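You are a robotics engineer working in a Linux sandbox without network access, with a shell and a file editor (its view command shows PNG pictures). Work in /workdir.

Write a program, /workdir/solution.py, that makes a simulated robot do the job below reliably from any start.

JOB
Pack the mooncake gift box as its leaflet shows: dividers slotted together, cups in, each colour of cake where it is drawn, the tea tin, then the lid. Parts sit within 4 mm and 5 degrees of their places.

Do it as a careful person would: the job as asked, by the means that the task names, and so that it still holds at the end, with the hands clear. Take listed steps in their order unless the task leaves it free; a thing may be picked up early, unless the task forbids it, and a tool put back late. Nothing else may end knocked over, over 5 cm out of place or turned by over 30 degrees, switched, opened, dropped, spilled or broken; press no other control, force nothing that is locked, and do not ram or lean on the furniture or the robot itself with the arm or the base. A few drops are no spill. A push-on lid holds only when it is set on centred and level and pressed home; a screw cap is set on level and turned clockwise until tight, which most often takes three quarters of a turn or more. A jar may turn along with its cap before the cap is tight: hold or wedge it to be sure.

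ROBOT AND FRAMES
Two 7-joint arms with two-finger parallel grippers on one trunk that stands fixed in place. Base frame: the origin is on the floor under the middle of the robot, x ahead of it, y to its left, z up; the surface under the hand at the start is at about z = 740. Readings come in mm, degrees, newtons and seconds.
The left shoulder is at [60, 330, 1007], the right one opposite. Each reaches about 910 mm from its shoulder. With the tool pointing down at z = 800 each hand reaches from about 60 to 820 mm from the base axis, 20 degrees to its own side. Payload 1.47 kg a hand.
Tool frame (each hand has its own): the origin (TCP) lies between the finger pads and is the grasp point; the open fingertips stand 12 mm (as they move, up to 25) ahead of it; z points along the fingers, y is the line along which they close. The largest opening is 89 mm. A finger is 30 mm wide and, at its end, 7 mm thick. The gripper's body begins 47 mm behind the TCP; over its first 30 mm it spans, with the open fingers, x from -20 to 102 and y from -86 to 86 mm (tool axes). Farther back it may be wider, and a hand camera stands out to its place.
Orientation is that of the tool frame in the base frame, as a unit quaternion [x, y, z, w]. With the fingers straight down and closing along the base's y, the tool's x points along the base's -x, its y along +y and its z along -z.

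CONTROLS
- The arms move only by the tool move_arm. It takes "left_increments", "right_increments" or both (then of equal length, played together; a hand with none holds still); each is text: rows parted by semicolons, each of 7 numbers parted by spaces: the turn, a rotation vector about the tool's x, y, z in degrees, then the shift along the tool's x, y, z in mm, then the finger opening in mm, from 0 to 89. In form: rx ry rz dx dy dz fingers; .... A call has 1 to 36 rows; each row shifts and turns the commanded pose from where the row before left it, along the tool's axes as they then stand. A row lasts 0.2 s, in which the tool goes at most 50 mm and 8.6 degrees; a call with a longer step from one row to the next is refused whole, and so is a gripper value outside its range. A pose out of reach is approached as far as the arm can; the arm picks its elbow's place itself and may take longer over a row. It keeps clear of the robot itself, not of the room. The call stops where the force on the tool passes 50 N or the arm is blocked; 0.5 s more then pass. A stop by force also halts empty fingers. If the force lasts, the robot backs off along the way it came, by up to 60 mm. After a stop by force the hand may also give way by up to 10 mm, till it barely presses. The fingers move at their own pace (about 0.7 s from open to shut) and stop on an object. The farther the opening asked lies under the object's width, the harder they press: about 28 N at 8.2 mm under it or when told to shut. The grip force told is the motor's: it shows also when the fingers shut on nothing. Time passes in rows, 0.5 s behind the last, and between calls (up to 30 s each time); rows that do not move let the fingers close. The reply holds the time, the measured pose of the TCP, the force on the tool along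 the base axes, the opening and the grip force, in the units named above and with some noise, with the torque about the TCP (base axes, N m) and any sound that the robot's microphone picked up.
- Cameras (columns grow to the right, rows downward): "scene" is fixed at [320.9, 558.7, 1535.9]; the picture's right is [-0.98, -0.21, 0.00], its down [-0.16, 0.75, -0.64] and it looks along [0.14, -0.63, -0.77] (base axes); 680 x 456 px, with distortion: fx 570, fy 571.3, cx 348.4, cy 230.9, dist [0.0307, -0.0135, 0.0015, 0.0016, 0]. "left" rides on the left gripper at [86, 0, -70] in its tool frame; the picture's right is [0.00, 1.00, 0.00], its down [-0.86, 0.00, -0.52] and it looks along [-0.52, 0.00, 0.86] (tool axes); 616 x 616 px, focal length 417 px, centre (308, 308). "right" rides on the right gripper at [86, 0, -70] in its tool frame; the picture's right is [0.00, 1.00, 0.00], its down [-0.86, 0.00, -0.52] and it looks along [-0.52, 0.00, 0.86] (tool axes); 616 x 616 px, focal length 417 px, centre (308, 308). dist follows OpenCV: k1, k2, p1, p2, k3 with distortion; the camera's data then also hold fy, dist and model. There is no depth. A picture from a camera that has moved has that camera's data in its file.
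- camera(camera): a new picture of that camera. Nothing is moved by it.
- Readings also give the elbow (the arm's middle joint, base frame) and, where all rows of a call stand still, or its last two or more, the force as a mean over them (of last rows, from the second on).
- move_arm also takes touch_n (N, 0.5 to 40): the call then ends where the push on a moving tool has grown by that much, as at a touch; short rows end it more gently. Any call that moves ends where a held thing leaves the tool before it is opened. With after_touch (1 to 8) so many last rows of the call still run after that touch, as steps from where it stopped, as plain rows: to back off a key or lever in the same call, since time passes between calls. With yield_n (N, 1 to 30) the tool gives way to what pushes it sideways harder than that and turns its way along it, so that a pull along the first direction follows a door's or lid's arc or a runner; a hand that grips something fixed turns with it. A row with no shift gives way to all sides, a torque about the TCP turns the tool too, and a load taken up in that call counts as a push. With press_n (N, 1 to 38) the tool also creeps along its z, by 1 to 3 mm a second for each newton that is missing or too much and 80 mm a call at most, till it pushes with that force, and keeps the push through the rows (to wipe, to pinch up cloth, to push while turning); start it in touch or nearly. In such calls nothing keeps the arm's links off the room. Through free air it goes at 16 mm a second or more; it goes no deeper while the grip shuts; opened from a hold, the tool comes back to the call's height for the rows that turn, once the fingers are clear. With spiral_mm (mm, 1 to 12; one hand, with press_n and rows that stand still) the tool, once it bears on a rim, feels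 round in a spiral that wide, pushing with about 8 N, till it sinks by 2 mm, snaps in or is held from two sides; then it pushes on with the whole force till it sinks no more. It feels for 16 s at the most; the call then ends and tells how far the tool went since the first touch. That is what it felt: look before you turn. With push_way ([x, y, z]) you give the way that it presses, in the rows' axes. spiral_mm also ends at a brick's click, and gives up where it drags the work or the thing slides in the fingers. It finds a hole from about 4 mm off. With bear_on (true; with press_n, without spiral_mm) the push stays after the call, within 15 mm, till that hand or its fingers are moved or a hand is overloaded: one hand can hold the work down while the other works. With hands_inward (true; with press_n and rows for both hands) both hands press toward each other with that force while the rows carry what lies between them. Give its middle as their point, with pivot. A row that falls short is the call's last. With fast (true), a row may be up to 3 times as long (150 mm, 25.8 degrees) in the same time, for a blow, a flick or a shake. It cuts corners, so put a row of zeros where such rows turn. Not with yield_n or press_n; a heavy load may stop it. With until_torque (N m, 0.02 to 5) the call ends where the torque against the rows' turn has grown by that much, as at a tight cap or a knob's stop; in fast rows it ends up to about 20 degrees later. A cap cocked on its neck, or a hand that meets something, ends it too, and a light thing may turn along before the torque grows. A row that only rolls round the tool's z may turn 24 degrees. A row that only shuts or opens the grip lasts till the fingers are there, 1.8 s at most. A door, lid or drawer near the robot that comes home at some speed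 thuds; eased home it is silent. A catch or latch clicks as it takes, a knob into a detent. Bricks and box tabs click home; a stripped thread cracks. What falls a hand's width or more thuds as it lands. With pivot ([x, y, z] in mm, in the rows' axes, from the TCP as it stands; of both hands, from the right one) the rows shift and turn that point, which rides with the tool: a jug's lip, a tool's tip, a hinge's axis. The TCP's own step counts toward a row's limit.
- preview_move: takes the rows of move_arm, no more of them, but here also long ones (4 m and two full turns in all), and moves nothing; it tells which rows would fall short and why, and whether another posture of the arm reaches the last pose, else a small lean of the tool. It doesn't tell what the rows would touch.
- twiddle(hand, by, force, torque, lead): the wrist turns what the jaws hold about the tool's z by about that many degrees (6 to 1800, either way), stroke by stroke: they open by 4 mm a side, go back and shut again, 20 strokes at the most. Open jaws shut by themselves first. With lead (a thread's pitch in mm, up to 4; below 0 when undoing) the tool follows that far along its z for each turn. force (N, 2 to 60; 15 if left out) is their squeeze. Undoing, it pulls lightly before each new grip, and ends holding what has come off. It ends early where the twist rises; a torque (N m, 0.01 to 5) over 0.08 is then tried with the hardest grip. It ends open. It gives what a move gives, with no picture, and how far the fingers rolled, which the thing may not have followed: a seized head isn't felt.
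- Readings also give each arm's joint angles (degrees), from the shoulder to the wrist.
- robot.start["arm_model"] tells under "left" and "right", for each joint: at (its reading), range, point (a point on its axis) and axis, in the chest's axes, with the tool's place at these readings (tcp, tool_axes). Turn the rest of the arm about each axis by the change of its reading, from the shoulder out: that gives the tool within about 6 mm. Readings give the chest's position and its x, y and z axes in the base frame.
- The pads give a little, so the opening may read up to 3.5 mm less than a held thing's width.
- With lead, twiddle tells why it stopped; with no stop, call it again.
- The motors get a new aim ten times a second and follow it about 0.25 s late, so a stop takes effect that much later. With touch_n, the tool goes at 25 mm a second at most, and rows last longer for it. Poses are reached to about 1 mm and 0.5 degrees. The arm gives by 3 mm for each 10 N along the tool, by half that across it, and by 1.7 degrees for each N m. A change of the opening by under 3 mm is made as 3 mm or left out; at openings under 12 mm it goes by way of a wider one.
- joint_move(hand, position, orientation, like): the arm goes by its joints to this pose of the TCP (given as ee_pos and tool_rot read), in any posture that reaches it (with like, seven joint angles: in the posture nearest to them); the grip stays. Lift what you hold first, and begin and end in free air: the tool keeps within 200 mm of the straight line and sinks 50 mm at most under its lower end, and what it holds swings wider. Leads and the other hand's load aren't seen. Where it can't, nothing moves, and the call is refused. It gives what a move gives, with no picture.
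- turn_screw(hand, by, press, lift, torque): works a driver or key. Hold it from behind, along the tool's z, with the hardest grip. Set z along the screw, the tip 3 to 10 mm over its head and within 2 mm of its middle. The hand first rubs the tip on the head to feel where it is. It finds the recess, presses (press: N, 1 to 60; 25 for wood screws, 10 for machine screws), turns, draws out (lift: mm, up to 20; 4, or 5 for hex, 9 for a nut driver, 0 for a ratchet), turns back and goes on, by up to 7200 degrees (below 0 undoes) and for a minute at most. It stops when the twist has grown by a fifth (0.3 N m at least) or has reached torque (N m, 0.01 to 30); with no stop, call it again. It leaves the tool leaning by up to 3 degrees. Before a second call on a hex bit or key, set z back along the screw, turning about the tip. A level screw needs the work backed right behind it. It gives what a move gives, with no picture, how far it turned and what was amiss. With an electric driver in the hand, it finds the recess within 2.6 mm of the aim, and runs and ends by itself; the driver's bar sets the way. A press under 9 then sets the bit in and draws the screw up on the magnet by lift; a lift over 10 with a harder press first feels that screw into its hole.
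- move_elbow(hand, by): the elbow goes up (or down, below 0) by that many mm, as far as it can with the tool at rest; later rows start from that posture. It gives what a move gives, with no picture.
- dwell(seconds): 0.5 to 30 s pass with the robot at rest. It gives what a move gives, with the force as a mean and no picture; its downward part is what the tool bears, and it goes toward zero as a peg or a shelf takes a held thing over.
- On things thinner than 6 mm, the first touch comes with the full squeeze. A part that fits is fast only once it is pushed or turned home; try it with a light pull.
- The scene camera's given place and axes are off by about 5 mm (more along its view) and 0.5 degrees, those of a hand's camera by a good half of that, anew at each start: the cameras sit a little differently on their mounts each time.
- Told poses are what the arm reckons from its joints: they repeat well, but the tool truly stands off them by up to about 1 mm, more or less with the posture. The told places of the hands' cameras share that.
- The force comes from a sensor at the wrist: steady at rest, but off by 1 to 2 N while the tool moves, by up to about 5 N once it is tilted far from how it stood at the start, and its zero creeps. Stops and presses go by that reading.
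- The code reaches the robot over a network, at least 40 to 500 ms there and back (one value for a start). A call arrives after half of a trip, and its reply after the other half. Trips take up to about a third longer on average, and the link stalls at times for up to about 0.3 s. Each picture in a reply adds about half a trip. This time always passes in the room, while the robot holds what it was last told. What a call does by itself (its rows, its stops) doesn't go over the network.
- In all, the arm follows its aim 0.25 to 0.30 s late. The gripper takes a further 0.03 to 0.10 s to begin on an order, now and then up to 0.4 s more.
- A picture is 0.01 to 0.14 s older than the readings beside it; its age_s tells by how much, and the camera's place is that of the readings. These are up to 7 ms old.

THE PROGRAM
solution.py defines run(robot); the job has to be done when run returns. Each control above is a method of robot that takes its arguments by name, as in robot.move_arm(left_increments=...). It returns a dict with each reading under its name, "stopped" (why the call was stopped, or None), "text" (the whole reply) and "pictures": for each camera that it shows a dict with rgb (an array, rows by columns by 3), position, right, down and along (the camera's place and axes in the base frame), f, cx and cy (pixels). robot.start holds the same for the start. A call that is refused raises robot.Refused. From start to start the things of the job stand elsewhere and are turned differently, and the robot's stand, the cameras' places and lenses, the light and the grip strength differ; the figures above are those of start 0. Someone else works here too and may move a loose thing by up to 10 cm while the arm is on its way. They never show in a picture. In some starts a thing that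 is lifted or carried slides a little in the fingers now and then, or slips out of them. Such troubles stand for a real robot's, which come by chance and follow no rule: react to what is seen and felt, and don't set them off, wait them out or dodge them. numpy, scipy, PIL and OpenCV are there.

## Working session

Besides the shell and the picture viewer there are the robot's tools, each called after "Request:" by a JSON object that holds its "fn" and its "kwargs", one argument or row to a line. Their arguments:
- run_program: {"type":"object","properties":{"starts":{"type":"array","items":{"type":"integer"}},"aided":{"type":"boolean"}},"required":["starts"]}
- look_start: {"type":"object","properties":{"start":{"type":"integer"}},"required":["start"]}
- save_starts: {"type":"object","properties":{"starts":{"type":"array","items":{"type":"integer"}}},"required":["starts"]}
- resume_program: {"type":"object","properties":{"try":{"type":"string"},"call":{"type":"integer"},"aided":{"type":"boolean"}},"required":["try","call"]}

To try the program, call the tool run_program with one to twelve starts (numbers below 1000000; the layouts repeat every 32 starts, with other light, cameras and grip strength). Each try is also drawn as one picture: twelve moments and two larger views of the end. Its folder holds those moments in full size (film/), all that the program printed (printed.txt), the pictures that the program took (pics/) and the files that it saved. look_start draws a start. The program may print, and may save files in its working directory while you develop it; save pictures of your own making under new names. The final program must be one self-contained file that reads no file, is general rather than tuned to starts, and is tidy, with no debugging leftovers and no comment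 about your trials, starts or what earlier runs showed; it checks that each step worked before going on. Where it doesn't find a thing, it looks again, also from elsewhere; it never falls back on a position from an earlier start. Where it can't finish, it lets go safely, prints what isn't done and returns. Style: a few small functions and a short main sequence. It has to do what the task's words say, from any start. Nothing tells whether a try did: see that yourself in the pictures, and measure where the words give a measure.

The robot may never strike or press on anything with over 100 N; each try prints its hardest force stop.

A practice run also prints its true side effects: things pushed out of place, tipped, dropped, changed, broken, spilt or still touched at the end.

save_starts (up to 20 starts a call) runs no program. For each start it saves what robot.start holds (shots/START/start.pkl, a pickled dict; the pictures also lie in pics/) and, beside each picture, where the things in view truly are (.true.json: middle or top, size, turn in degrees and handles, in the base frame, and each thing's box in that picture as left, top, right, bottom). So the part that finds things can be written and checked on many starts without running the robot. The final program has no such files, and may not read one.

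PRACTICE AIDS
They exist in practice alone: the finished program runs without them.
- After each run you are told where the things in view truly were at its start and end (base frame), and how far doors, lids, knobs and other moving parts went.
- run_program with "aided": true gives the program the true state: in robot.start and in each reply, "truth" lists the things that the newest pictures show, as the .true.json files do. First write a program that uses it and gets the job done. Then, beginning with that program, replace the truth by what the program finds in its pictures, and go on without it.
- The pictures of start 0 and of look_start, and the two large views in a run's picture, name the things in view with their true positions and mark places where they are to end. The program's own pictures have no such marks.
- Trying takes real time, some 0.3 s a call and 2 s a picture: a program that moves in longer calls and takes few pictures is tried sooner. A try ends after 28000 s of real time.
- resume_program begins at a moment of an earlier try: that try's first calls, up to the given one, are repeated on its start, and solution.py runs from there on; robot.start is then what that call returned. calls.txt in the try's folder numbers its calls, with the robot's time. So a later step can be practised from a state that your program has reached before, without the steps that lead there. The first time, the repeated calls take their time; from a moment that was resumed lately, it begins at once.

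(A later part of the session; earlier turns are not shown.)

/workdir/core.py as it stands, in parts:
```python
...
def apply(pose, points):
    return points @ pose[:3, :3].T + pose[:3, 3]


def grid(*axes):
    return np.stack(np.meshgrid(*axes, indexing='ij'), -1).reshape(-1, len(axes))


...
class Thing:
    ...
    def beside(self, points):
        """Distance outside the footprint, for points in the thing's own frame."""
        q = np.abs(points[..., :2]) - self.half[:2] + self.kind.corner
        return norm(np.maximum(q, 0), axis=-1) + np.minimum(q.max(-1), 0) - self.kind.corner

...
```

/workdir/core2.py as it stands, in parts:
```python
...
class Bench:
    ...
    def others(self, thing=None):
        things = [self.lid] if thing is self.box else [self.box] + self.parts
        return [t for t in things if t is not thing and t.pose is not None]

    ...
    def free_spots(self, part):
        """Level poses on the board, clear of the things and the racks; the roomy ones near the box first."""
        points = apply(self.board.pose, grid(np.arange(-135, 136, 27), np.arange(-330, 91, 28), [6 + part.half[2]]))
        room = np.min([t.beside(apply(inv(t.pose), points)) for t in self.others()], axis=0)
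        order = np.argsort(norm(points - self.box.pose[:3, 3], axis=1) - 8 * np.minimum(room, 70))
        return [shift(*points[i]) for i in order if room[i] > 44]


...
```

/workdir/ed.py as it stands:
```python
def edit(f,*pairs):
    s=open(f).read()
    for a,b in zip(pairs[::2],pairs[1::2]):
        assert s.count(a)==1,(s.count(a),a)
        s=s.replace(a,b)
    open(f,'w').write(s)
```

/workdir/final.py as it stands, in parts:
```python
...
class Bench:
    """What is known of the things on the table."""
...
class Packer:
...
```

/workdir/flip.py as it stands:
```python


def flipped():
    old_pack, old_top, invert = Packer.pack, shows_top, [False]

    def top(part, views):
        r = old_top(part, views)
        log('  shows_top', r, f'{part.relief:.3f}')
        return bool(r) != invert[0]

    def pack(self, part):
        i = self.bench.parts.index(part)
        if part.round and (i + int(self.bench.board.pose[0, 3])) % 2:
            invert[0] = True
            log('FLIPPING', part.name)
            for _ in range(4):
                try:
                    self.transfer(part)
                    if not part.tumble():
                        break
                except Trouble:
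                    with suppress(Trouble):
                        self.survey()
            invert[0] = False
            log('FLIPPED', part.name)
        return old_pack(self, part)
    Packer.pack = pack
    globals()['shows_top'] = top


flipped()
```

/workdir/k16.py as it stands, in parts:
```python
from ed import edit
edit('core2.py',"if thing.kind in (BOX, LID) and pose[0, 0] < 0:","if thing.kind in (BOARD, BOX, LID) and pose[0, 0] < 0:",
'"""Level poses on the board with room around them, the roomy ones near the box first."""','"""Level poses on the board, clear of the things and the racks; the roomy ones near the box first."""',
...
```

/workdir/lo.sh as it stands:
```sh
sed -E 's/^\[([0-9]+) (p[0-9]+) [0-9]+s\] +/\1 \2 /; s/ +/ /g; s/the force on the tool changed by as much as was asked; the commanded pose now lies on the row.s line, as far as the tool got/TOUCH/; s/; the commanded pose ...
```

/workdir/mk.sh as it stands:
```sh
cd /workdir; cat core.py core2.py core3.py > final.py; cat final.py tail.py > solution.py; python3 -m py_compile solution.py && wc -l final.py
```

```bash
cd /workdir && cp core.py core_v5.py && cp core2.py core2_v5.py && cp core3.py core3_v5.py && cat > k18.py <<'EOF'
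from ed import edit
edit('core2.py','''        """Level poses on the board, clear of the things and the racks; the roomy ones near the box first."""
        points = apply(self.board.pose, grid(np.arange(-135, 136, 27), np.arange(-330, 91, 28), [6 + part.half[2]]))
        room = np.min([t.beside(apply(inv(t.pose), points)) for t in self.others()], axis=0)
        order = np.argsort(norm(points - self.box.pose[:3, 3], axis=1) - 8 * np.minimum(room, 70))
''','''        """Level poses on the board, clear of the things and the racks; the roomy ones beside the box first."""
        points = apply(self.board.pose, grid(np.arange(-135, 136, 27), np.arange(-330, 91, 28), [6 + part.half[2]]))
        room = np.min([t.beside(apply(inv(t.pose), points)) for t in self.others()], axis=0)
        order = np.argsort(norm(points - apply(self.box.pose, [0, -220, 0]), axis=1) - 8 * np.minimum(room, 70))
''')
EOF
python3 k18.py; (timeout 570 python3 mc.py 0 100 > o1.txt &  timeout 570 python3 mc.py 100 100 > o2.txt; wait); cat o1.txt o2.txt
```

```text
2 26 pink cake 90@[ 449. -238.]y-126 DEAD
19 18 green cake 90@[ 354. -145.]y-120 DEAD
22 24 green cake 90@[ 684. -228.]y-161 DEAD
35 3 green cake 90@[611. -71.]y112 DEAD
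50 25 purple cake 90@[ 408. -230.]y-62 DEAD
57 2 purple cake 90@[ 456. -455.]y162 DEAD
63 14 white cake 90@[ 612. -151.]y176 DEAD
77 1 purple cake 90@[ 464. -293.]y-45 DEAD
86 30 white cake 90@[ 516. -279.]y147 DEAD
94 1 pink cake 90@[441.  -3.]y-70 DEAD
97 4 purple cake 90@[487.  14.]y-54 DEAD
bad 11 of 100 steps 2.82 secs 377 worst 55.3
102 14 yellow cake 90@[ 551. -217.]y178 DEAD
113 9 yellow cake 90@[ 537. -190.]y173 DEAD
116 7 pink cake 90@[ 518. -153.]y-172 DEAD
120 10 tea tin 90@[600. -80.]y173 DEAD
150 16 yellow cake 90@[ 382. -110.]y-69 DEAD
157 1 pink cake 90@[439. -14.]y58 DEAD
164 17 yellow cake 90@[ 487. -179.]y164 DEAD
bad 7 of 100 steps 2.79 secs 217 worst 43.9
```

```bash
cd /workdir && ls runs | wc -l; for d in runs/*; do if [ -f $d/log.txt ]; then grep -H -B6 "stop:.*left the tool" $d/log.txt | grep -E "PLAN|left the tool" | sed -E 's/; the commanded[^[]*/ /; s/ +/ /g; s/runs.//; s/.log.txt//' | cut -c1-170; else grep -H "left the tool\|not in the hand" $d/printed.txt | cut -c1-150; fi; done; ls runs | sed 's/_.*//' | uniq -c | awk '{printf "%s:%s ",$2,$1}'
```

```text
147
runs/007_start0/printed.txt:right grip 44 -> 44.6 1.6 F [-0.1 -0.3  0.2] stopped in row 5 (right hand): the held thing left the tool; the commanded po
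runs/007_start0/printed.txt:right go [ 468.  -248.   808.6] err [ 0.6  0.5 -0.2] [0.   0.11 0.  ] F [-0.4 -0.2 -0.3] gap 41.9 0.0 T [0.03, -0.07, -0.0
012_start1-[369 p87 674s] PLAN pink cake right lean 0 [ 15.1 119.9 452.9] [ 33. 101.6 548.1] to [582.1 9.2 775.5]
012_start1:[373 p87 683s] stop: stopped in row 3 (right hand): the held thing left the tool [569.6, -192.0, 792.8] [0.9, 0.5, -0.3]
012_start1-[404 p99 746s] PLAN pink cake right lean 0 [ 15.1 74.9 455.3] [ 33. 102. 547.] to [581.6 8.1 775.5]
012_start1:[411 p99 760s] stop: stopped in row 3 (right hand): the held thing left the tool [571.6, -192.0, 791.9] [1.0, 0.8, -0.4]
012_start7-[417 p98 652s] PLAN tea tin right lean 0 [ 11.4 123.6 357.4] [ 38. 123.6 465.6] to [483.9 1.6 780. ]
012_start7:[425 p98 665s] stop: stopped in row 6 (right hand): the held thing left the tool [481.6, -244.7, 855.1] [-0.1, -0.4, -0.1]
013_start1-[351 p94 692s] PLAN yellow cake right lean 0 [ 21.2 248.7 618.1] [ 27. 287.3 509.2] to [579.9 -64.7 775.5]
013_start1:[355 p94 702s] stop: stopped in row 6 (right hand): the held thing left the tool [706.2, -79.6, 792.1] [0.7, 0.6, -0.3]
013_start1:[358 p94 708s] stop: stopped in row 6 (right hand): the held thing left the tool [706.4, -79.7, 791.4] [0.8, 0.5, -0.6]
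013_start1-[383 p102 757s] PLAN pink cake right lean 0 [ 14.7 255.3 455.4] [ 33. 281.3 546.4] to [580.7 8.4 775.5]
013_start1:[391 p102 772s] stop: stopped in row 6 (right hand): the held thing left the tool [572.2, -194.7, 791.6] [0.5, 0.8, -0.5]
013_start1:[393 p102 776s] stop: stopped in row 6 (right hand): the held thing left the tool [572.2, -194.8, 791.9] [0.5, 0.8, -0.4]
013_start1:[394 p102 778s] stop: stopped in row 6 (right hand): the held thing left the tool [572.2, -194.7, 792.0] [0.5, 0.8, -0.6]
013_start1:[395 p102 781s] stop: stopped in row 6 (right hand): the held thing left the tool [572.3, -194.7, 792.3] [0.6, 0.8, -0.6]
013_start13-[298 p86 562s] PLAN yellow cake right lean 0 [ 10.6 79.4 511.3] [ 25.5 23.5 512.3] to [589.7 -77.5 775.5]
013_start13:[304 p86 574s] stop: stopped in row 6 (right hand): the held thing left the tool [636.5, -222.1, 792.6] [0.1, -0.2, 0.1]
013_start13:[306 p86 578s] stop: stopped in row 6 (right hand): the held thing left the tool [636.5, -222.2, 792.9] [0.3, -0.2, 0.0]
013_start13:[307 p86 580s] stop: stopped in row 6 (right hand): the held thing left the tool [636.4, -222.2, 793.3] [0.1, -0.2, 0.2]
013_start13-[328 p94 615s] PLAN pink cake right lean 0 [ 19.3 250.7 389.8] [ 31.8 197.1 543. ] to [584.7 -4.2 775.5]
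013_start13:[334 p94 627s] stop: stopped in row 6 (right hand): the held thing left the tool [497.7, -176.4, 792.2] [0.0, 0.0, 0.1]
013_start13-[360 p102 673s] PLAN green cake right lean 0 [ -0.8 270.8 491.9] [ 37.5 191.4 580.3] to [579.8 68.7 775.5]
013_start13:[367 p102 686s] stop: stopped in row 6 (right hand): the held thing left the tool [626.8, -336.6, 792.6] [-0.2, -0.1, -0.2]
013_start13:[369 p102 690s] stop: stopped in row 6 (right hand): the held thing left the tool [626.8, -336.5, 792.8] [-0.2, -0.2, -0.1]
013_start13:[370 p102 692s] stop: stopped in row 6 (right hand): the held thing left the tool [627.0, -336.7, 793.1] [0.0, -0.1, -0.4]
013_start13-[396 p110 739s] PLAN white cake right lean 0 [ 17.6 252.4 503.4] [ 28.6 200.5 444.6] to [515.6 -81.6 775.5]
013_start13:[401 p110 749s] stop: stopped in row 6 (right hand): the held thing left the tool [611.7, -155.6, 792.4] [0.0, -0.3, 0.1]
013_start13-[427 p118 795s] PLAN purple cake right lean 0 [-18.9 289.6 457.2] [ 41.5 187.5 520.1] to [505.1 64.4 775.5]
013_start13:[432 p118 805s] stop: stopped in row 6 (right hand): the held thing left the tool [552.8, -402.7, 785.0] [0.1, -0.9, 0.3]
013_start13:[434 p118 810s] stop: stopped in row 6 (right hand): the held thing left the tool [552.8, -402.8, 785.2] [-0.1, -0.8, 0.2]
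013_start4-[290 p90 530s] PLAN yellow cake right lean 0 [ 16.3 253.7 441.8] [ 24.9 203.1 557.6] to [633.1 -63.4 775.5]
013_start4:[298 p90 542s] stop: stopped in row 6 (right hand): the held thing left the tool [555.9, -185.6, 792.1] [0.1, 0.1, 0.3]
013_start5-[412 p125 772s] PLAN yellow cake right lean 0 [ 11.4 258.6 502.8] [ 27.7 201.6 526.8] to [592.3 -50.6 775.5]
013_start5:[419 p125 784s] stop: stopped in row 6 (right hand): the held thing left the tool [626.3, -215.1, 792.1] [-0.3, 0.0, 0.3]
013_start5:[422 p125 791s] stop: stopped in row 6 (right hand): the held thing left the tool [626.2, -215.0, 792.5] [-0.2, -0.1, 0.3]
013_start5-[443 p133 828s] PLAN pink cake right lean 0 [ 22.4 247.6 387.4] [ 33.8 195.5 559.2] to [586.8 22.2 775.5]
013_start5:[448 p133 838s] stop: stopped in row 6 (right hand): the held thing left the tool [487.2, -153.4, 792.2] [0.0, 0.3, 0.4]
013_start5:[449 p133 840s] stop: stopped in row 6 (right hand): the held thing left the tool [487.0, -153.3, 792.6] [0.1, 0.4, 0.2]
013_start5:[451 p133 845s] stop: stopped in row 6 (right hand): the held thing left the tool [487.1, -153.3, 793.0] [0.1, 0.3, 0.2]
013_start5:[452 p133 847s] stop: stopped in row 6 (right hand): the held thing left the tool [487.4, -153.4, 793.1] [0.1, 0.4, 0.1]
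013_start5-[516 p153 964s] PLAN green cake right lean 0 [ -1.1 91.1 510.4] [ 39.2 99.9 598.1] to [581.5 94.8 775.5]
013_start5:[524 p153 977s] stop: stopped in row 6 (right hand): the held thing left the tool [645.1, -342.0, 792.9] [-0.1, 0.1, 0.3]
013_start5-[549 p161 1020s] PLAN white cake right lean 0 [ 19.2 250.8 516.1] [ 30.9 198.4 459.7] to [518.2 -56.2 775.5]
013_start5:[555 p161 1031s] stop: stopped in row 6 (right hand): the held thing left the tool [618.1, -135.2, 792.7] [0.0, 0.3, 0.4]
013_start5:[558 p161 1037s] stop: stopped in row 6 (right hand): the held thing left the tool [618.0, -135.3, 792.9] [-0.2, 0.4, 0.4]
013_start5:[559 p161 1039s] stop: stopped in row 6 (right hand): the held thing left the tool [618.0, -135.4, 793.2] [-0.1, 0.4, 0.4]
013_start5:[560 p161 1041s] stop: stopped in row 6 (right hand): the held thing left the tool [617.7, -135.6, 793.1] [-0.2, 0.4, 0.6]
013_start8-[265 p78 517s] PLAN yellow cake right lean 0 [ 4.4 265.6 467.3] [ 23.1 204.2 507.7] to [ 595.6 -101.7 775.5]
013_start8:[271 p78 530s] stop: stopped in row 6 (right hand): the held thing left the tool [600.4, -288.1, 792.5] [0.2, 0.3, 0.1]
013_start8:[272 p78 532s] stop: stopped in row 6 (right hand): the held thing left the tool [600.4, -288.1, 792.7] [0.1, 0.2, 0.4]
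013_start8-[296 p86 574s] PLAN pink cake right lean 0 [ 33.1 237.4 243.1] [ 29.5 197.8 537.3] to [592.8 -29. 775.5]
013_start8:[301 p86 586s] stop: stopped in row 6 (right hand): the held thing left the tool [420.5, -149.2, 785.6] [-0.4, 0.1, 2.7]
013_start8-[322 p94 625s] PLAN green cake right lean 0 [ -2.6 272.6 460. ] [ 35.2 192. 573.8] to [589.8 44. 775.5]
013_start8:[329 p94 638s] stop: stopped in row 6 (right hand): the held thing left the tool [594.4, -354.4, 792.9] [0.4, 0.4, 0.7]
013_start8:[331 p94 643s] stop: stopped in row 6 (right hand): the held thing left the tool [594.4, -354.6, 793.1] [0.1, 0.3, 0.6]
013_start8-[353 p102 689s] PLAN white cake right lean 7 [ 3.8 288.7 612.8] [ 2.9 289.6 585.3] to [ 732.7 -326.7 768. ]
013_start8:[358 p102 703s] stop: stopped in row 6 (right hand): the held thing left the tool [758.2, -311.6, 787.6] [0.5, 0.3, 0.8]
013_start8:[359 p102 705s] stop: stopped in row 6 (right hand): the held thing left the tool [758.1, -311.6, 787.9] [0.4, 0.1, 0.8]
013_start8:[360 p102 708s] stop: stopped in row 6 (right hand): the held thing left the tool [757.9, -311.5, 788.2] [0.3, 0.2, 1.0]
013_start8-[382 p110 752s] PLAN white cake right lean 0 [ 0.2 270.1 598. ] [ 26. 201.2 438.8] to [ 521. -104.9 775.5]
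013_start8:[390 p110 767s] stop: stopped in row 6 (right hand): the held thing left the tool [732.8, -326.7, 793.3] [0.2, 0.5, 0.6]
013_start8-[415 p118 814s] PLAN purple cake right lean 0 [ -7.4 277.4 359.2] [ 39.2 188.1 512.8] to [515.4 40.9 775.5]
013_start8:[423 p118 828s] stop: stopped in row 6 (right hand): the held thing left the tool [489.8, -385.3, 791.8] [0.4, 0.2, 0.7]
013_start8:[425 p118 833s] stop: stopped in row 6 (right hand): the held thing left the tool [490.0, -385.4, 792.3] [0.3, -0.1, 1.7]
013_start8-[458 p131 898s] PLAN purple cake right lean 0 [ -7.3 97.3 358.7] [ 39.3 98.2 512.1] to [514. 41.5 775.5]
013_start8:[468 p131 920s] stop: stopped in row 6 (right hand): the held thing left the tool [489.5, -385.0, 792.7] [0.5, 0.3, 0.6]
013_start8-[499 p143 978s] PLAN purple cake right lean 0 [ -7.3 97.3 358.8] [ 39.3 98.2 512.2] to [514.1 41.5 775.5]
013_start8:[508 p143 999s] stop: stopped in row 6 (right hand): the held thing left the tool [489.7, -384.8, 792.4] [0.4, 0.1, 1.0]
019_start4-[59 p22 132s] PLAN short divider left lean 0 [-13.2 106.6 372.4] [-35.2 38.6 550.4] to [595.5 -28.6 774. ]
019_start4:[64 p22 142s] stop: stopped in row 6 (left hand): the held thing left the tool [494.2, 227.7, 836.7] [-0.2, 0.1, -0.2]
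021_start44-[101 p36 226s] PLAN short divider left lean 0 [-23.1 115.8 345.8] [-37.6 40.3 500.4] to [540.7 -19.3 774. ]
021_start44:[108 p36 240s] stop: stopped in row 5 (left hand): the held thing left the tool [447.1, 166.0, 835.1] [-0.3, 0.4, 0.4]
021_start44-[484 p145 990s] PLAN tea tin right lean 0 [ 3.7 266.3 362.8] [ 31.6 174.1 449.5] to [504.6 -56.5 780. ]
021_start44:[488 p145 1001s] stop: stopped in row 9 (right hand): the held thing left the tool [494.8, -301.9, 884.7] [-0.5, -0.5, -0.1]
021_start51-[338 p99 597s] PLAN yellow cake left lean 0 [-31.2 118.5 552.3] [-28.6 79.4 514.1] to [576.8 48.3 775.5]
021_start51:[346 p99 610s] stop: stopped in row 3 (left hand): the held thing left the tool [539.1, -113.8, 829.6] [-0.2, -0.8, 0.0]
022_start51-[372 p100 689s] PLAN yellow cake right lean 0 [ 20.3 249.7 510.6] [ 36.4 195.2 564.4] to [574.7 48.9 775.5]
022_start51:[379 p100 701s] stop: stopped in row 9 (right hand): the held thing left the tool [609.6, -128.1, 870.5] [-0.1, 0.3, 0.5]
022_start59-[453 p80 798s] PLAN short divider left lean 0 [ -8.9 94.4 470.4] [-37.9 33.6 537.6] to [568.2 -47.4 774. ]
022_start59:[457 p80 808s] stop: stopped in row 6 (left hand): the held thing left the tool [599.3, 244.4, 845.4] [-0.3, 0.0, 0.2]
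023_start63-[396 p117 857s] PLAN green cake right lean 0 [ 36.3 233.8 619.4] [ 46. 185. 578.] to [513.1 139.5 775.5]
023_start63:[403 p117 871s] stop: stopped in row 5 (right hand): the held thing left the tool [619.8, 81.7, 830.5] [0.4, -0.1, 0.1]
023_start66-[119 p36 240s] PLAN short divider left lean 0 [-25.1 115.1 408.3] [-40.9 41. 525.7] to [538.4 -63.3 774. ]
023_start66:[123 p36 250s] stop: stopped in row 9 (left hand): the held thing left the tool [497.3, 125.9, 864.5] [-0.2, 0.0, -0.1]
023_start71-[102 p28 192s] PLAN short divider left lean 0 [-14.5 109.2 343.3] [-39.7 44.5 495.7] to [523.6 -32. 774. ]
023_start71:[106 p28 201s] stop: stopped in row 6 (left hand): the held thing left the tool [463.9, 225.7, 843.8] [-0.4, 0.5, 0.3]
runs/031_start1000/printed.txt:yellow cake: stopped in row 5 (right hand): the held thing left the tool; the commanded pose is now the measured one
runs/031_start1000/printed.txt:white cake: stopped in row 9 (right hand): the held thing left the tool; the commanded pose is now the measured one
runs/031_start1004/printed.txt:cup for the pink cake: the cup for the pink cake is not in the hand
runs/031_start1005/printed.txt:purple cake: stopped in row 1 (right hand): the held thing left the tool; the commanded pose is now the measured one
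032_start1005-[66 p28 149s] PLAN short divider left lean 0 [-14.7 108.8 373.5] [-38.7 43.1 523.2] to [551.1 -42.2 774. ]
032_start1005:[73 p28 162s] stop: stopped in row 9 (left hand): the held thing left the tool [492.7, 217.0, 874.6] [0.2, -0.1, -0.8]
032_start1005-[438 p137 839s] PLAN purple cake right lean 0 [-18.8 289.5 458.9] [ 41.5 187.6 520.3] to [505.3 64. 775.5]
032_start1005:[445 p137 851s] stop: stopped in row 9 (right hand): the held thing left the tool [554.0, -410.2, 852.4] [0.1, 0.2, -0.1]
037_start21-[287 p62 459s] PLAN short divider left lean 0 [-29.8 115.5 294.3] [-46. 42. 449.4] to [448.8 -48. 774. ]
037_start21:[294 p62 470s] stop: stopped in row 7 (left hand): the held thing left the tool [380.2, 147.5, 846.9] [-0.5, 0.4, -0.4]
038_start21-[102 p36 189s] PLAN short divider left lean 0 [-29.7 115.7 294.2] [-45.8 41.9 449.3] to [449.7 -47.1 774. ]
038_start21:[109 p36 200s] stop: stopped in row 9 (left hand): the held thing left the tool [379.2, 148.3, 867.7] [-0.3, 0.7, -0.2]
038_start26-[1206 p381 2203s] PLAN lid left lean 0 [-19.8 285.6 538. ] [-45.1 311.3 536. ] to [487.9 -99.7 793.5]
038_start26:[1210 p381 2212s] stop: stopped in row 4 (left hand): the held thing left the tool [636.3, 122.6, 834.0] [-0.2, -0.2, 0.0]
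runs/039_start1015/printed.txt:green cake: stopped in row 9 (right hand): the held thing left the tool; the commanded pose is now the measured one
runs/039_start1020/printed.txt:long divider: stopped in row 6 (left hand): the held thing left the tool; the commanded pose is now the measured one
002:1 004:1 005:1 006:1 007:1 008:1 009:6 010:4 011:4 012:8 013:6 014:2 015:2 016:3 017:2 018:1 019:5 020:6 021:8 022:8 023:12 024:4 025:5 026:3 027:2 028:2 029:2 030:2 031:12 032:3 033:1 034:2 035:4 036:1 037:6 038:3 039:12 grep: runs/002_start1/printed.txt: No such file or directory
```

```bash
cd /workdir && for r in 019_start4 021_start44 022_start59 023_start66 023_start71 032_start1005 037_start21 038_start21; do echo "== $r"; sh lo.sh $r | awk '/left the tool/&&!d{on=1} on&&(/track short|search short|TROUBLE|PACKED|GAVE|said/){print} on&&/PACKED|GAVE/{on=0;d=1}' | cut -c1-130 | head -8; done
```

```text
== 019_start4
64 p22 TROUBLE stopped in row 6 (left hand): the held thing left the tool 
90 p32 track short divider True 0.61/0.23/0.51 [493.7 251.3 770. ] tilt 0 ERR [ 1.7 -0.7 0. ] truetilt 0 dyaw -0.5
90 p32 track short divider True 0.64/0.29/0.48 [538.4 254.9 770. ] tilt 0 ERR [ 1.4 -0.1 0. ] truetilt 0 dyaw -0.7
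94 p34 track short divider True 0.98/0.98/0.92 [493.1 251.9 770. ] tilt 0 ERR [ 1.1 -0.1 0. ] truetilt 0 dyaw -0.5
119 p40 track short divider True 0.68/0.48/0.64 [596.2 -28.3 774. ] tilt 0 ERR [ 1.2 -0.3 0. ] truetilt 0 dyaw -0.4 togoal [0.3 0.
119 p40 PACKED short divider
== 021_start44
108 p36 TROUBLE stopped in row 5 (left hand): the held thing left the tool 
134 p46 track short divider True 0.72/0.33/0.69 [444.2 188.3 770. ] tilt 0 ERR [-0.8 -0.7 0. ] truetilt 0 dyaw -0.3
138 p48 track short divider True 0.99/0.99/0.94 [444.5 189.3 770. ] tilt 0 ERR [-0.5 0.3 0. ] truetilt 0 dyaw -0.1
159 p54 track short divider True 0.77/0.61/0.72 [540.4 -19.3 774. ] tilt 0 ERR [ 0.4 -0.3 0. ] truetilt 0 dyaw -0.2 togoal [-0.3 0
159 p54 PACKED short divider
== 022_start59
457 p80 TROUBLE stopped in row 6 (left hand): the held thing left the tool 
482 p90 track short divider True 0.77/0.23/0.64 [600.3 258. 770. ] tilt 0 ERR [30.3 25. 10. ] truetilt 112 dyaw 0.2
482 p90 track short divider True 0.66/0.06/0.43 [599.4 248.1 770. ] tilt 0 ERR [29.4 15.1 10. ] truetilt 112 dyaw -0.1
486 p92 track short divider True 0.91/0.97/0.86 [600.8 269.7 770. ] tilt 0 ERR [30.8 36.7 10. ] truetilt 112 dyaw 0.3
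543 p93 TROUBLE the short divider does not go down
571 p103 track short divider True 0.69/0.27/0.73 [601.4 268.8 770. ] tilt 0 ERR [31.4 35.8 10. ] truetilt 112 dyaw 0.3
571 p103 track short divider True 0.68/0.17/0.44 [598.3 232.8 770. ] tilt 0 ERR [28.3 -0.2 10. ] truetilt 112 dyaw -0.1
575 p105 track short divider True 0.95/0.97/0.86 [601. 269.7 770. ] tilt 0 ERR [31. 36.7 10. ] truetilt 112 dyaw 0.1
== 023_start66
123 p36 TROUBLE stopped in row 9 (left hand): the held thing left the tool 
148 p46 track short divider True 0.83/0.70/0.79 [496.6 145.9 770. ] tilt 0 ERR [-1.4 -1.1 0. ] truetilt 0 dyaw 0.4
152 p48 track short divider True 0.97/0.98/0.90 [497.7 147.4 770. ] tilt 0 ERR [-0.3 0.4 0. ] truetilt 0 dyaw 0.3
176 p54 track short divider True 0.80/0.63/0.67 [539.3 -63.1 774. ] tilt 0 ERR [0.3 0.9 0. ] truetilt 0 dyaw 0.0 togoal [0.8 0.4 0
176 p54 PACKED short divider
== 023_start71
106 p28 TROUBLE stopped in row 6 (left hand): the held thing left the tool 
131 p38 track short divider True 0.77/0.46/0.69 [461.4 248. 770. ] tilt 0 ERR [ 0.4 -0. 0. ] truetilt 0 dyaw -0.0
131 p38 track short divider True 0.75/0.44/0.71 [416.8 246.3 770. ] tilt 0 ERR [-0.2 0.3 0. ] truetilt 0 dyaw -0.3
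135 p40 track short divider True 0.99/0.99/0.92 [461.8 248.6 770. ] tilt 0 ERR [0.8 0.6 0. ] truetilt 0 dyaw -0.0
156 p46 track short divider True 0.80/0.62/0.71 [524.4 -30.7 774. ] tilt 0 ERR [1.4 0.3 0. ] truetilt 0 dyaw 0.3 togoal [1. 1. 0.]
156 p46 PACKED short divider
== 032_start1005
73 p28 TROUBLE stopped in row 9 (left hand): the held thing left the tool 
98 p38 track short divider True 0.86/0.72/0.77 [495.5 236.4 770.8] tilt 10 ERR [1.5 1.4 0.8] truetilt 12 dyaw 0.1
98 p38 track short divider True 0.86/0.83/0.78 [446.5 237.6 770. ] tilt 0 ERR [0.5 0.6 0. ] truetilt 0 dyaw 0.1
102 p40 track short divider True 0.89/0.98/0.85 [494.2 235.7 770.1] tilt 12 ERR [0.2 0.7 0.1] truetilt 12 dyaw 0.1
128 p46 track short divider True 0.83/0.68/0.75 [550.1 -42.7 774. ] tilt 0 ERR [1.1 1.3 0. ] truetilt 0 dyaw 0.4 togoal [-1.1 -0.4
128 p46 PACKED short divider
== 037_start21
294 p62 TROUBLE stopped in row 7 (left hand): the held thing left the tool 
319 p72 track short divider True 0.83/0.65/0.78 [381.3 169.6 770. ] tilt 0 ERR [ 0.3 -0.4 0. ] truetilt 0 dyaw -0.1
323 p74 track short divider True 0.97/0.97/0.92 [380.9 170.9 770. ] tilt 0 ERR [-0.1 0.9 0. ] truetilt 0 dyaw -0.1
348 p80 track short divider True 0.80/0.73/0.74 [449.1 -47.3 774. ] tilt 0 ERR [ 1.1 -0.3 0. ] truetilt 0 dyaw 0.2 togoal [0.3 0.7
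348 p80 PACKED short divider
== 038_start21
109 p36 TROUBLE stopped in row 9 (left hand): the held thing left the tool 
134 p46 track short divider True 0.85/0.67/0.82 [381.9 169.5 770. ] tilt 0 ERR [ 0.9 -1.5 0. ] truetilt 0 dyaw 0.4
138 p48 track short divider True 0.96/0.97/0.90 [381.1 171.2 770. ] tilt 0 ERR [0.1 0.2 0. ] truetilt 0 dyaw 0.4
162 p54 track short divider True 0.81/0.73/0.72 [450.1 -47. 774. ] tilt 0 ERR [0.1 0. 0. ] truetilt 0 dyaw 0.6 togoal [0.3 0.4 0. 
162 p54 PACKED short divider
```

```bash
cd /workdir && sh mk.sh
```

```text
871 final.py
```

Request:
{"fn": "resume_program", "kwargs": {
  "try": "039_start1015",
  "call": 348,
  "aided": true
}}

```text
start 1015: the program ran to its end; ended at 1311 s after 246 calls; force stops 0; side effects: none; picture: runs/040_start1015/film.png
truly, at the start (base frame, mm): long divider middle [590.0, 157.0, 770.0], turned -93.0 degrees; short divider middle [500.0, 162.0, 770.0], turned -93.0 degrees; short divider middle [545.0, 160.0, 770.0], turned -93.0 degrees; cake cup middle [730.0, -31.0, 761.0], turned 88.0 degrees; mooncake middle [619.0, -476.0, 764.0], turned -44.0 degrees; cake cup middle [728.0, -157.0, 761.0], turned -89.0 degrees; mooncake middle [441.0, -166.0, 764.0], turned 73.0 degrees; cake cup middle [713.0, -236.0, 761.0], turned -93.0 degrees; mooncake middle [550.0, -343.0, 767.0], turned -6.0 degrees; cake cup middle [711.0, -363.0, 761.0], turned 10.0 degrees; mooncake middle [484.0, -434.0, 767.0], turned 164.0 degrees; cake cup middle [737.0, -482.0, 759.0], turned 11.0 degrees; mooncake middle [434.0, -263.0, 764.0], turned 3.0 degrees; tea tin middle [477.0, -340.0, 772.0], turned -22.0 degrees; mooncake box lid middle [714.0, 135.0, 774.0], turned -93.0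 degrees; mooncake box middle [570.0, -92.0, 776.0], turned -93.0 degrees
truly, at the end (base frame, mm): long divider middle [571.0, -91.0, 774.0], turned -93.0 degrees; short divider middle [572.0, -55.0, 774.0], turned 177.0 degrees; short divider middle [570.0, -128.0, 774.0], turned 177.0 degrees; cake cup middle [607.0, -93.0, 765.0], turned 87.0 degrees; mooncake middle [571.0, -488.0, 755.0], turned -158.0 degrees; cake cup middle [613.0, -20.0, 765.0], turned -93.0 degrees; mooncake middle [607.0, -93.0, 775.0], turned 48.0 degrees; cake cup middle [537.0, -16.0, 765.0], turned -3.0 degrees; mooncake middle [605.0, -165.0, 775.0], turned -5.0 degrees; cake cup middle [605.0, -165.0, 765.0], turned 87.0 degrees; mooncake middle [484.0, -434.0, 767.0], turned 164.0 degrees; cake cup middle [529.0, -162.0, 765.0], turned -3.0 degrees; mooncake middle [434.0, -263.0, 763.0], turned 3.0 degrees; tea tin middle [477.0, -340.0, 772.0], turned -22.0 degrees; mooncake box lid middle [714.0, 135.0, 774.0], turned -93.0 degrees
long divider: the long divider was not found
long divider: the long divider was not found
long divider: the long divider was not found
long divider: the long divider was not found
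long divider: the long divider was not found
long divider: the long divider was not found
long divider: the long divider was not found
long divider: the long divider was not found
long divider: the long divider was not found
long divider: the long divider was not found
Not done: long divider, short divider, short divider, cup for the yellow cake, cup for the pink cake, cup for the green cake, cup for the white cake, cup for the purple cake, yellow cake, pink cake, green cake, white cake, purple cake, tea tin, lid
```

```bash
cd /workdir && cat > half.py <<'EOF'


def half_packed(n):
    old_put, old_pack = Bench.put, Packer.pack

    def put(self, thing, pose):
        if thing is self.box:
            for part in self.parts[:n]:
                part.packed = part.seen = True
        return old_put(self, thing, pose)
    Bench.put = put
    Packer.pack = lambda self, part: self.bench.parts.index(part) < n or old_pack(self, part)


half_packed(10)
EOF
sh mk.sh && cat half.py >> solution.py && python3 -m py_compile solution.py && diff final.py final_v2.py
```

```text
871 final.py
593c593
<         """Level poses on the board, clear of the things and the racks; the roomy ones beside the box first."""
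---
>         """Level poses on the board, clear of the things and the racks; the roomy ones near the box first."""
596c596
<         order = np.argsort(norm(points - apply(self.box.pose, [0, -220, 0]), axis=1) - 8 * np.minimum(room, 70))
---
>         order = np.argsort(norm(points - self.box.pose[:3, 3], axis=1) - 8 * np.minimum(room, 70))
```

Request:
{"fn": "resume_program", "kwargs": {
  "try": "039_start1015",
  "call": 348,
  "aided": true
}}

```text
start 1015: the program ran to its end; ended at 1373 s after 315 calls; force stops 0; side effects: none; picture: runs/041_start1015/film.png
truly, at the start (base frame, mm): long divider middle [590.0, 157.0, 770.0], turned -93.0 degrees; short divider middle [500.0, 162.0, 770.0], turned -93.0 degrees; short divider middle [545.0, 160.0, 770.0], turned -93.0 degrees; cake cup middle [730.0, -31.0, 761.0], turned 88.0 degrees; mooncake middle [619.0, -476.0, 764.0], turned -44.0 degrees; cake cup middle [728.0, -157.0, 761.0], turned -89.0 degrees; mooncake middle [441.0, -166.0, 764.0], turned 73.0 degrees; cake cup middle [713.0, -236.0, 761.0], turned -93.0 degrees; mooncake middle [550.0, -343.0, 767.0], turned -6.0 degrees; cake cup middle [711.0, -363.0, 761.0], turned 10.0 degrees; mooncake middle [484.0, -434.0, 767.0], turned 164.0 degrees; cake cup middle [737.0, -482.0, 759.0], turned 11.0 degrees; mooncake middle [434.0, -263.0, 764.0], turned 3.0 degrees; tea tin middle [477.0, -340.0, 772.0], turned -22.0 degrees; mooncake box lid middle [714.0, 135.0, 774.0], turned -93.0 degrees; mooncake box middle [570.0, -92.0, 776.0], turned -93.0 degrees
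truly, at the end (base frame, mm): mooncake box lid middle [571.0, -90.0, 806.0], turned -93.0 degrees
green cake: the hand met something on its way to the green cake
green cake: the hand met something on its way to the green cake
```

```bash
cd /workdir && sh lo.sh 041_start1015 | grep -E "green|PLAN|TROUBLE|stop:|said|PACKED|GAVE|grip" | cut -c1-170 | head -70
```

```text
37 p18 search green cake [ 572.1 -488.4 763.5] 2
49 p23 track green cake True 0.87/0.80/0.76 [ 570.9 -487.3 755.5] tilt 0 ERR [-0.1 0.7 0.5] truetilt 180
49 p23 PLAN green cake right lean 0 [-17.1 107.1 459. ] [ 29.4 102.8 558.3] to [611.6 -19.7 775.5]
55 p23 grip 40 (1.8s): 42.8 6.0 [ 570.5 -487.3 780.8] [0.2, -0.5, 1.1]
58 p24 held green cake 0.85 moved [ 1.1 0.2 -0.6] [ 0.1 -1.5 -0. ] [610.9 -18.7 851.7] tilt 1 ERR [-1.1 1.3 -0.3] truetilt 180 | guess [611.8 -19.4 852.3] tilt 0 ERR [-0.
63 p24 stop: stopped in row 21 (right hand): TOUCH [611.3, -19.3, 801.2] [0.0, -0.3, 0.2]
66 p24 grip 51 (1.6s): 51.2 0.1 [611.4 -20.1 801.6] [0.2, -0.3, 0.0]
77 p29 track green cake True 0.84/0.84/0.82 [612.7 -21.9 779.9] tilt 15 ERR [ 0.7 -0.9 4.9] truetilt 180 togoal [ 1.1 -2.3 4.9]
81 p31 track green cake True 0.84/0.81/0.82 [611.8 -20.3 779.3] tilt 14 ERR [-0.2 0.7 4.3] truetilt 180 togoal [ 0.2 -0.7 4.3]
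85 p33 track green cake True 0.87/0.86/0.85 [611.8 -20.5 779.3] tilt 12 ERR [-0.2 0.5 4.3] truetilt 180 togoal [ 0.2 -0.8 4.3]
85 p33 PLAN green cake right lean 0 [ 24.6 242.6 575.6] [ 29.4 192.8 558.4] to [611.7 -19.6 775.5]
87 p33 stop: stopped in row 16 (right hand): TOUCH [618.4, -25.7, 820.4] [-1.6, -0.5, 0.4]
88 p33 TROUBLE the hand met something on its way to the green cake
112 p43 track green cake True 0.51/0.16/0.76 [611.8 -20. 780.3] tilt 9 ERR [-1.2 1. 5.3] truetilt 180 togoal [-0.1 -0. 5.3]
123 p48 track green cake True 0.84/0.81/0.81 [611.8 -21.8 780.1] tilt 16 ERR [-1.2 -0.8 5.1] truetilt 180 togoal [-0.4 -1.9 5.1]
135 p53 track green cake True 0.79/0.81/0.77 [613.1 -20.1 780.5] tilt 14 ERR [0.1 0.9 5.5] truetilt 180 togoal [ 1.2 -0.1 5.5]
139 p55 track green cake True 0.84/0.87/0.81 [612.9 -20.2 780.2] tilt 15 ERR [-0.1 0.8 5.2] truetilt 180 togoal [ 0.9 -0.2 5.2]
139 p55 PLAN green cake left lean 0 [-38.1 329.7 606.4] [-32.4 254.5 579.1] to [612. -20. 775.5]
141 p55 stop: stopped in row 17 (left hand): TOUCH [611.3, -28.7, 811.5] [-0.1, -1.5, 0.2]
142 p55 TROUBLE the hand met something on its way to the green cake
166 p65 track green cake True 0.81/0.63/0.77 [613. -21.5 779.7] tilt 13 ERR [ 0. -0.5 4.7] truetilt 180 togoal [ 1. -1.2 4.7]
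170 p67 track green cake True 0.82/0.85/0.79 [612.8 -21.9 779.7] tilt 12 ERR [-0.2 -0.9 4.7] truetilt 180 togoal [ 0.8 -1.6 4.7]
174 p69 track green cake True 0.86/0.84/0.83 [613.1 -21.7 780.3] tilt 11 ERR [ 0.1 -0.7 5.3] truetilt 180 togoal [ 1.1 -1.5 5.3]
174 p69 PLAN green cake left lean 0 [-31.3 165.2 532. ] [-32.4 164.5 579.2] to [612. -20.2 775.5]
180 p69 grip 40 (1.6s): 42.4 6.4 [610.1 -18.2 805.5] [-0.1, -1.1, 2.2]
183 p70 held green cake 0.63 moved [ 3.5 0.1 -3.2] [ 0.1 -1.7 -0. ] [609.4 -17.4 848.9] tilt 2 ERR [-1.6 0.6 1.9] truetilt 169 | guess [611.8 -19.9 852.1] tilt 0 ERR [ 0.
186 p70 stop: stopped in row 21 (left hand): TOUCH [614.0, -22.0, 805.9] [0.1, -1.1, 0.7]
187 p70 grip 51 (1.6s): 50.8 0.0 [613.2 -21.3 805.9] [0.2, -0.2, -0.1]
198 p75 track green cake True 0.66/0.66/0.58 [611.3 -22.1 775. ] tilt 0 ERR [-2.7 -0.1 0. ] truetilt 180 togoal [ 0. -2.7 0. ]
198 p75 PACKED green cake
202 p77 PLAN white cake left lean 0 [-67. 133.8 564.6] [-46.3 88.7 606. ] to [ 530.3 -161.9 775.5]
208 p77 grip 40 (1.8s): 42.4 6.7 [ 422.6 -262.3 787.3] [0.0, -1.2, 0.2]
216 p78 grip 51 (1.6s): 50.8 0.0 [ 530.2 -161.8 800.4] [0.0, -1.1, 0.1]
227 p83 PACKED white cake
238 p88 PLAN purple cake right lean 0 [-13.7 103.7 361.6] [ 33.4 98.9 497.1] to [537.2 -15.7 775.5]
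241 p88 grip 40 (1.7s): 42.0 4.2 [ 483.7 -433.1 792.7] [0.7, -0.6, 1.2]
248 p89 grip 51 (1.6s): 50.8 0.0 [537.3 -15.8 800.6] [0.5, -0.8, 0.5]
259 p94 PACKED purple cake
263 p96 PLAN tea tin right lean 0 [ -1.4 271.5 344.6] [ 27. 307.8 458.9] to [533.7 -88.8 780. ]
266 p96 grip 50 (1.9s): 53.6 19.3 [ 477.1 -339.5 808.2] [0.4, -0.7, 0.6]
274 p97 grip 59 (1.6s): 58.8 0.0 [533.5 -89. 815.4] [0.4, -0.9, 0.4]
286 p102 PACKED tea tin
297 p107 PLAN lid left lean 0 [-16.7 283.8 608.3] [-39.5 306.8 590.7] to [570.9 -90.7 793.5]
300 p107 grip 0 (1.9s): 24.0 24.9 [714. 133.9 803.9] [0.7, -1.2, 0.2]
309 p108 grip 40 (1.7s): 40.0 0.0 [570.2 -90.5 834.9] [0.5, -1.1, 0.1]
314 p110 PACKED lid
```

```bash
cd /workdir && grep -h "shows_top True" runs/03[5-8]*/log.txt | awk '{print $NF}' | sort -n | awk '{a[NR]=$1} END{print a[1],a[int(NR/10)],a[int(NR/2)],a[NR]}'; python3 - <<'EOF'
from ed import edit
edit('half.py',"                part.packed = part.seen = True\n","                part.packed = part.seen = True\n            self.parts[n].relief = .17\n")
EOF
sh mk.sh && cat half.py >> solution.py && python3 -m py_compile solution.py
```

```text
0.000 0.000 0.259 0.507
871 final.py
```

Request:
{"fn": "resume_program", "kwargs": {
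  "try": "039_start1015",
  "call": 348,
  "aided": true
}}

```text
start 1015: the program ran to its end; ended at 1271 s after 270 calls; force stops 0; side effects: none; picture: runs/042_start1015/film.png
truly, at the start (base frame, mm): long divider middle [590.0, 157.0, 770.0], turned -93.0 degrees; short divider middle [500.0, 162.0, 770.0], turned -93.0 degrees; short divider middle [545.0, 160.0, 770.0], turned -93.0 degrees; cake cup middle [730.0, -31.0, 761.0], turned 88.0 degrees; mooncake middle [619.0, -476.0, 764.0], turned -44.0 degrees; cake cup middle [728.0, -157.0, 761.0], turned -89.0 degrees; mooncake middle [441.0, -166.0, 764.0], turned 73.0 degrees; cake cup middle [713.0, -236.0, 761.0], turned -93.0 degrees; mooncake middle [550.0, -343.0, 767.0], turned -6.0 degrees; cake cup middle [711.0, -363.0, 761.0], turned 10.0 degrees; mooncake middle [484.0, -434.0, 767.0], turned 164.0 degrees; cake cup middle [737.0, -482.0, 759.0], turned 11.0 degrees; mooncake middle [434.0, -263.0, 764.0], turned 3.0 degrees; tea tin middle [477.0, -340.0, 772.0], turned -22.0 degrees; mooncake box lid middle [714.0, 135.0, 774.0], turned -93.0 degrees; mooncake box middle [570.0, -92.0, 776.0], turned -93.0 degrees
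truly, at the end (base frame, mm): mooncake box lid middle [571.0, -91.0, 806.0], turned -93.0 degrees
```

```bash
cd /workdir && sh lo.sh 042_start1015 | grep -E "green|PLAN|TROUBLE|stop:|said|PACKED|GAVE|grip 40" | cut -c1-170 | head -50; python3 ev.py '042*'
```

```text
37 p18 search green cake [ 571.8 -488.6 763.9] 1
49 p23 track green cake True 0.89/0.78/0.75 [ 571. -487.2 755.5] tilt 0 ERR [0. 0.8 0.5] truetilt 180
53 p25 track green cake True 0.76/0.67/0.75 [ 571. -487.5 756.7] tilt 4 ERR [-0. 0.5 1.7] truetilt 180
53 p25 PLAN green cake right lean 158 [-26.3 116.3 477.9] [ 24.6 65.4 480.8] to [ 563.2 -286. 777.1]
56 p25 grip 40 (1.8s): 43.2 5.9 [ 569.4 -495.1 781.1] [0.1, -0.5, 0.7]
59 p26 held green cake 0.71 moved [0.2 0.1 1.2] [-0.2 -0.8 -0. ] [ 562.3 -287.3 854.8] tilt 116 ERR [ 0.3 0.7 -0.2] truetilt 118 | guess [ 562.4 -286.1 855.1] tilt 115 ER
77 p31 track green cake True 0.61/0.59/0.46 [ 558.6 -274.2 776. ] tilt 105 ERR [ 0.6 -0.2 1. ] truetilt 91
81 p33 track green cake True 0.83/0.83/0.75 [ 558.7 -274.3 777.3] tilt 90 ERR [ 0.7 -0.3 2.3] truetilt 91
81 p33 PLAN green cake right lean 75 [ -1.5 91. 423.2] [ 20.9 85.2 476.9] to [ 669.5 -319.6 775.8]
84 p33 grip 40 (2.0s): 42.4 5.1 [ 558.9 -280.2 793.8] [0.5, 0.0, 0.7]
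87 p34 held green cake 0.73 moved [-1.9 0.2 -0.5] [ 0. 1.4 -0. ] [ 670.3 -330.5 849.2] tilt 24 ERR [ 0.3 0.5 -0.8] truetilt 27 | guess [ 669.8 -329. 850.4] tilt 25 ERR [-
107 p39 track green cake True 0.84/0.84/0.82 [ 669.2 -312.6 767.5] tilt 0 ERR [0.2 0.4 0.5] truetilt 0
111 p41 track green cake True 0.84/0.87/0.81 [ 669.5 -312.9 767.5] tilt 0 ERR [0.5 0.1 0.5] truetilt 0
111 p41 PLAN green cake right lean 0 [ 1.6 268.5 534.7] [ 29.3 282.8 558.4] to [611.8 -19.9 775.5]
117 p41 grip 40 (1.8s): 42.8 5.8 [ 669.3 -312.3 792.7] [0.6, -0.4, 0.8]
120 p42 held green cake 0.75 moved [ 1.5 0.1 -0.9] [ 0.1 -1.7 0. ] [611.8 -20.4 851.1] tilt 2 ERR [ 0.8 -0.4 -0.9] truetilt 0 | guess [610.7 -19.4 851.9] tilt 0 ERR [-0.3
137 p47 track green cake True 0.75/0.74/0.71 [613.1 -20.8 775. ] tilt 0 ERR [1.1 0.2 0. ] truetilt 0 togoal [ 1.5 -0.9 0. ]
137 p47 PACKED green cake
148 p52 PLAN white cake left lean 0 [-66.8 313.9 563.3] [-46.3 268.5 606.1] to [ 530. -162.3 775.5]
153 p52 grip 40 (1.8s): 42.8 5.7 [ 422.1 -261.8 789.4] [-0.7, -1.1, 0.0]
175 p58 PACKED white cake
186 p63 PLAN purple cake right lean 0 [-13.7 103.7 361.9] [ 33.3 98.8 496.9] to [537.3 -16.1 775.5]
192 p63 grip 40 (1.7s): 42.0 4.0 [ 483.1 -433. 793.6] [0.3, -0.5, 0.5]
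211 p69 PACKED purple cake
215 p71 PLAN tea tin right lean 0 [ -1.4 271.6 344.6] [ 27. 307.7 458.6] to [533.6 -89. 780. ]
239 p77 PACKED tea tin
250 p82 PLAN lid left lean 0 [-16.7 283.7 608. ] [-39.5 306.7 591.1] to [570.8 -91.3 793.5]
264 p83 grip 40 (1.6s): 40.0 0.1 [571.3 -91.8 835.2] [0.3, -0.9, 0.2]
269 p85 PACKED lid
runs/042_start1015 15 worst ('cake cup', 1) 1.2 dz 0.0 tilt 0 yaw 0.0 all [1.2 1.2 1.1 1.1 1.  1. ]
```

```bash
cd /workdir && sh mk.sh && cat flip.py >> solution.py && python3 -m py_compile solution.py
```

```text
871 final.py
```

Request:
{"fn": "run_program", "kwargs": {
  "starts": [4,13],
  "aided": true
}}

```text
start 4: the program ran to its end; ended at 1942 s after 1083 calls; force stops 0; side effects: none; picture: runs/043_start4/film.png
truly, at the start (base frame, mm): long divider middle [582.0, 258.0, 770.0], turned -86.0 degrees; short divider middle [492.0, 252.0, 770.0], turned -86.0 degrees; short divider middle [537.0, 255.0, 770.0], turned -86.0 degrees; cake cup middle [716.0, 64.0, 761.0], turned 110.0 degrees; mooncake middle [580.0, -353.0, 767.0], turned 108.0 degrees; cake cup middle [766.0, -24.0, 761.0], turned 97.0 degrees; mooncake middle [465.0, -37.0, 762.0], turned -10.0 degrees; cake cup middle [762.0, -104.0, 761.0], turned -65.0 degrees; mooncake middle [556.0, -183.0, 767.0], turned 169.0 degrees; cake cup middle [756.0, -207.0, 761.0], turned -86.0 degrees; mooncake middle [759.0, -331.0, 767.0], turned -92.0 degrees; cake cup middle [836.0, -296.0, 761.0], turned 133.0 degrees; mooncake middle [679.0, -323.0, 767.0], turned 143.0 degrees; tea tin middle [479.0, -326.0, 767.0], turned 180.0 degrees; mooncake box lid middle [708.0, 251.0, 774.0], turned -86.0 degrees; mooncake box middle [592.0, 8.0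, 776.0], turned -86.0 degrees
truly, at the end (base frame, mm): mooncake box lid middle [593.0, 9.0, 806.0], turned -87.0 degrees
tea tin: the tea tin is not where it was thought to be

start 13: the program ran to its end; ended at 1912 s after 1039 calls; force stops 0; side effects: none; picture: runs/043_start13/film.png
truly, at the start (base frame, mm): long divider middle [536.0, 243.0, 770.0], turned -86.0 degrees; short divider middle [446.0, 237.0, 770.0], turned -86.0 degrees; short divider middle [491.0, 240.0, 770.0], turned -86.0 degrees; cake cup middle [670.0, 50.0, 761.0], turned 77.0 degrees; mooncake middle [627.0, -337.0, 767.0], turned 93.0 degrees; cake cup middle [731.0, -51.0, 761.0], turned 79.0 degrees; mooncake middle [498.0, -175.0, 767.0], turned -66.0 degrees; cake cup middle [706.0, -132.0, 761.0], turned -86.0 degrees; mooncake middle [637.0, -224.0, 767.0], turned -157.0 degrees; cake cup middle [712.0, -222.0, 761.0], turned -86.0 degrees; mooncake middle [551.0, -392.0, 763.0], turned 48.0 degrees; cake cup middle [776.0, -348.0, 761.0], turned 48.0 degrees; mooncake middle [611.0, -155.0, 767.0], turned 174.0 degrees; tea tin middle [503.0, -255.0, 772.0], turned -86.0 degrees; mooncake box lid middle [662.0, 236.0, 774.0], turned -86.0 degrees; mooncake box middle [547.0, -7.0, 776.0], turned -86.0 degrees
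truly, at the end (base frame, mm): mooncake box lid middle [548.0, -8.0, 806.0], turned -86.0 degrees
lid: the lid does not go down
```

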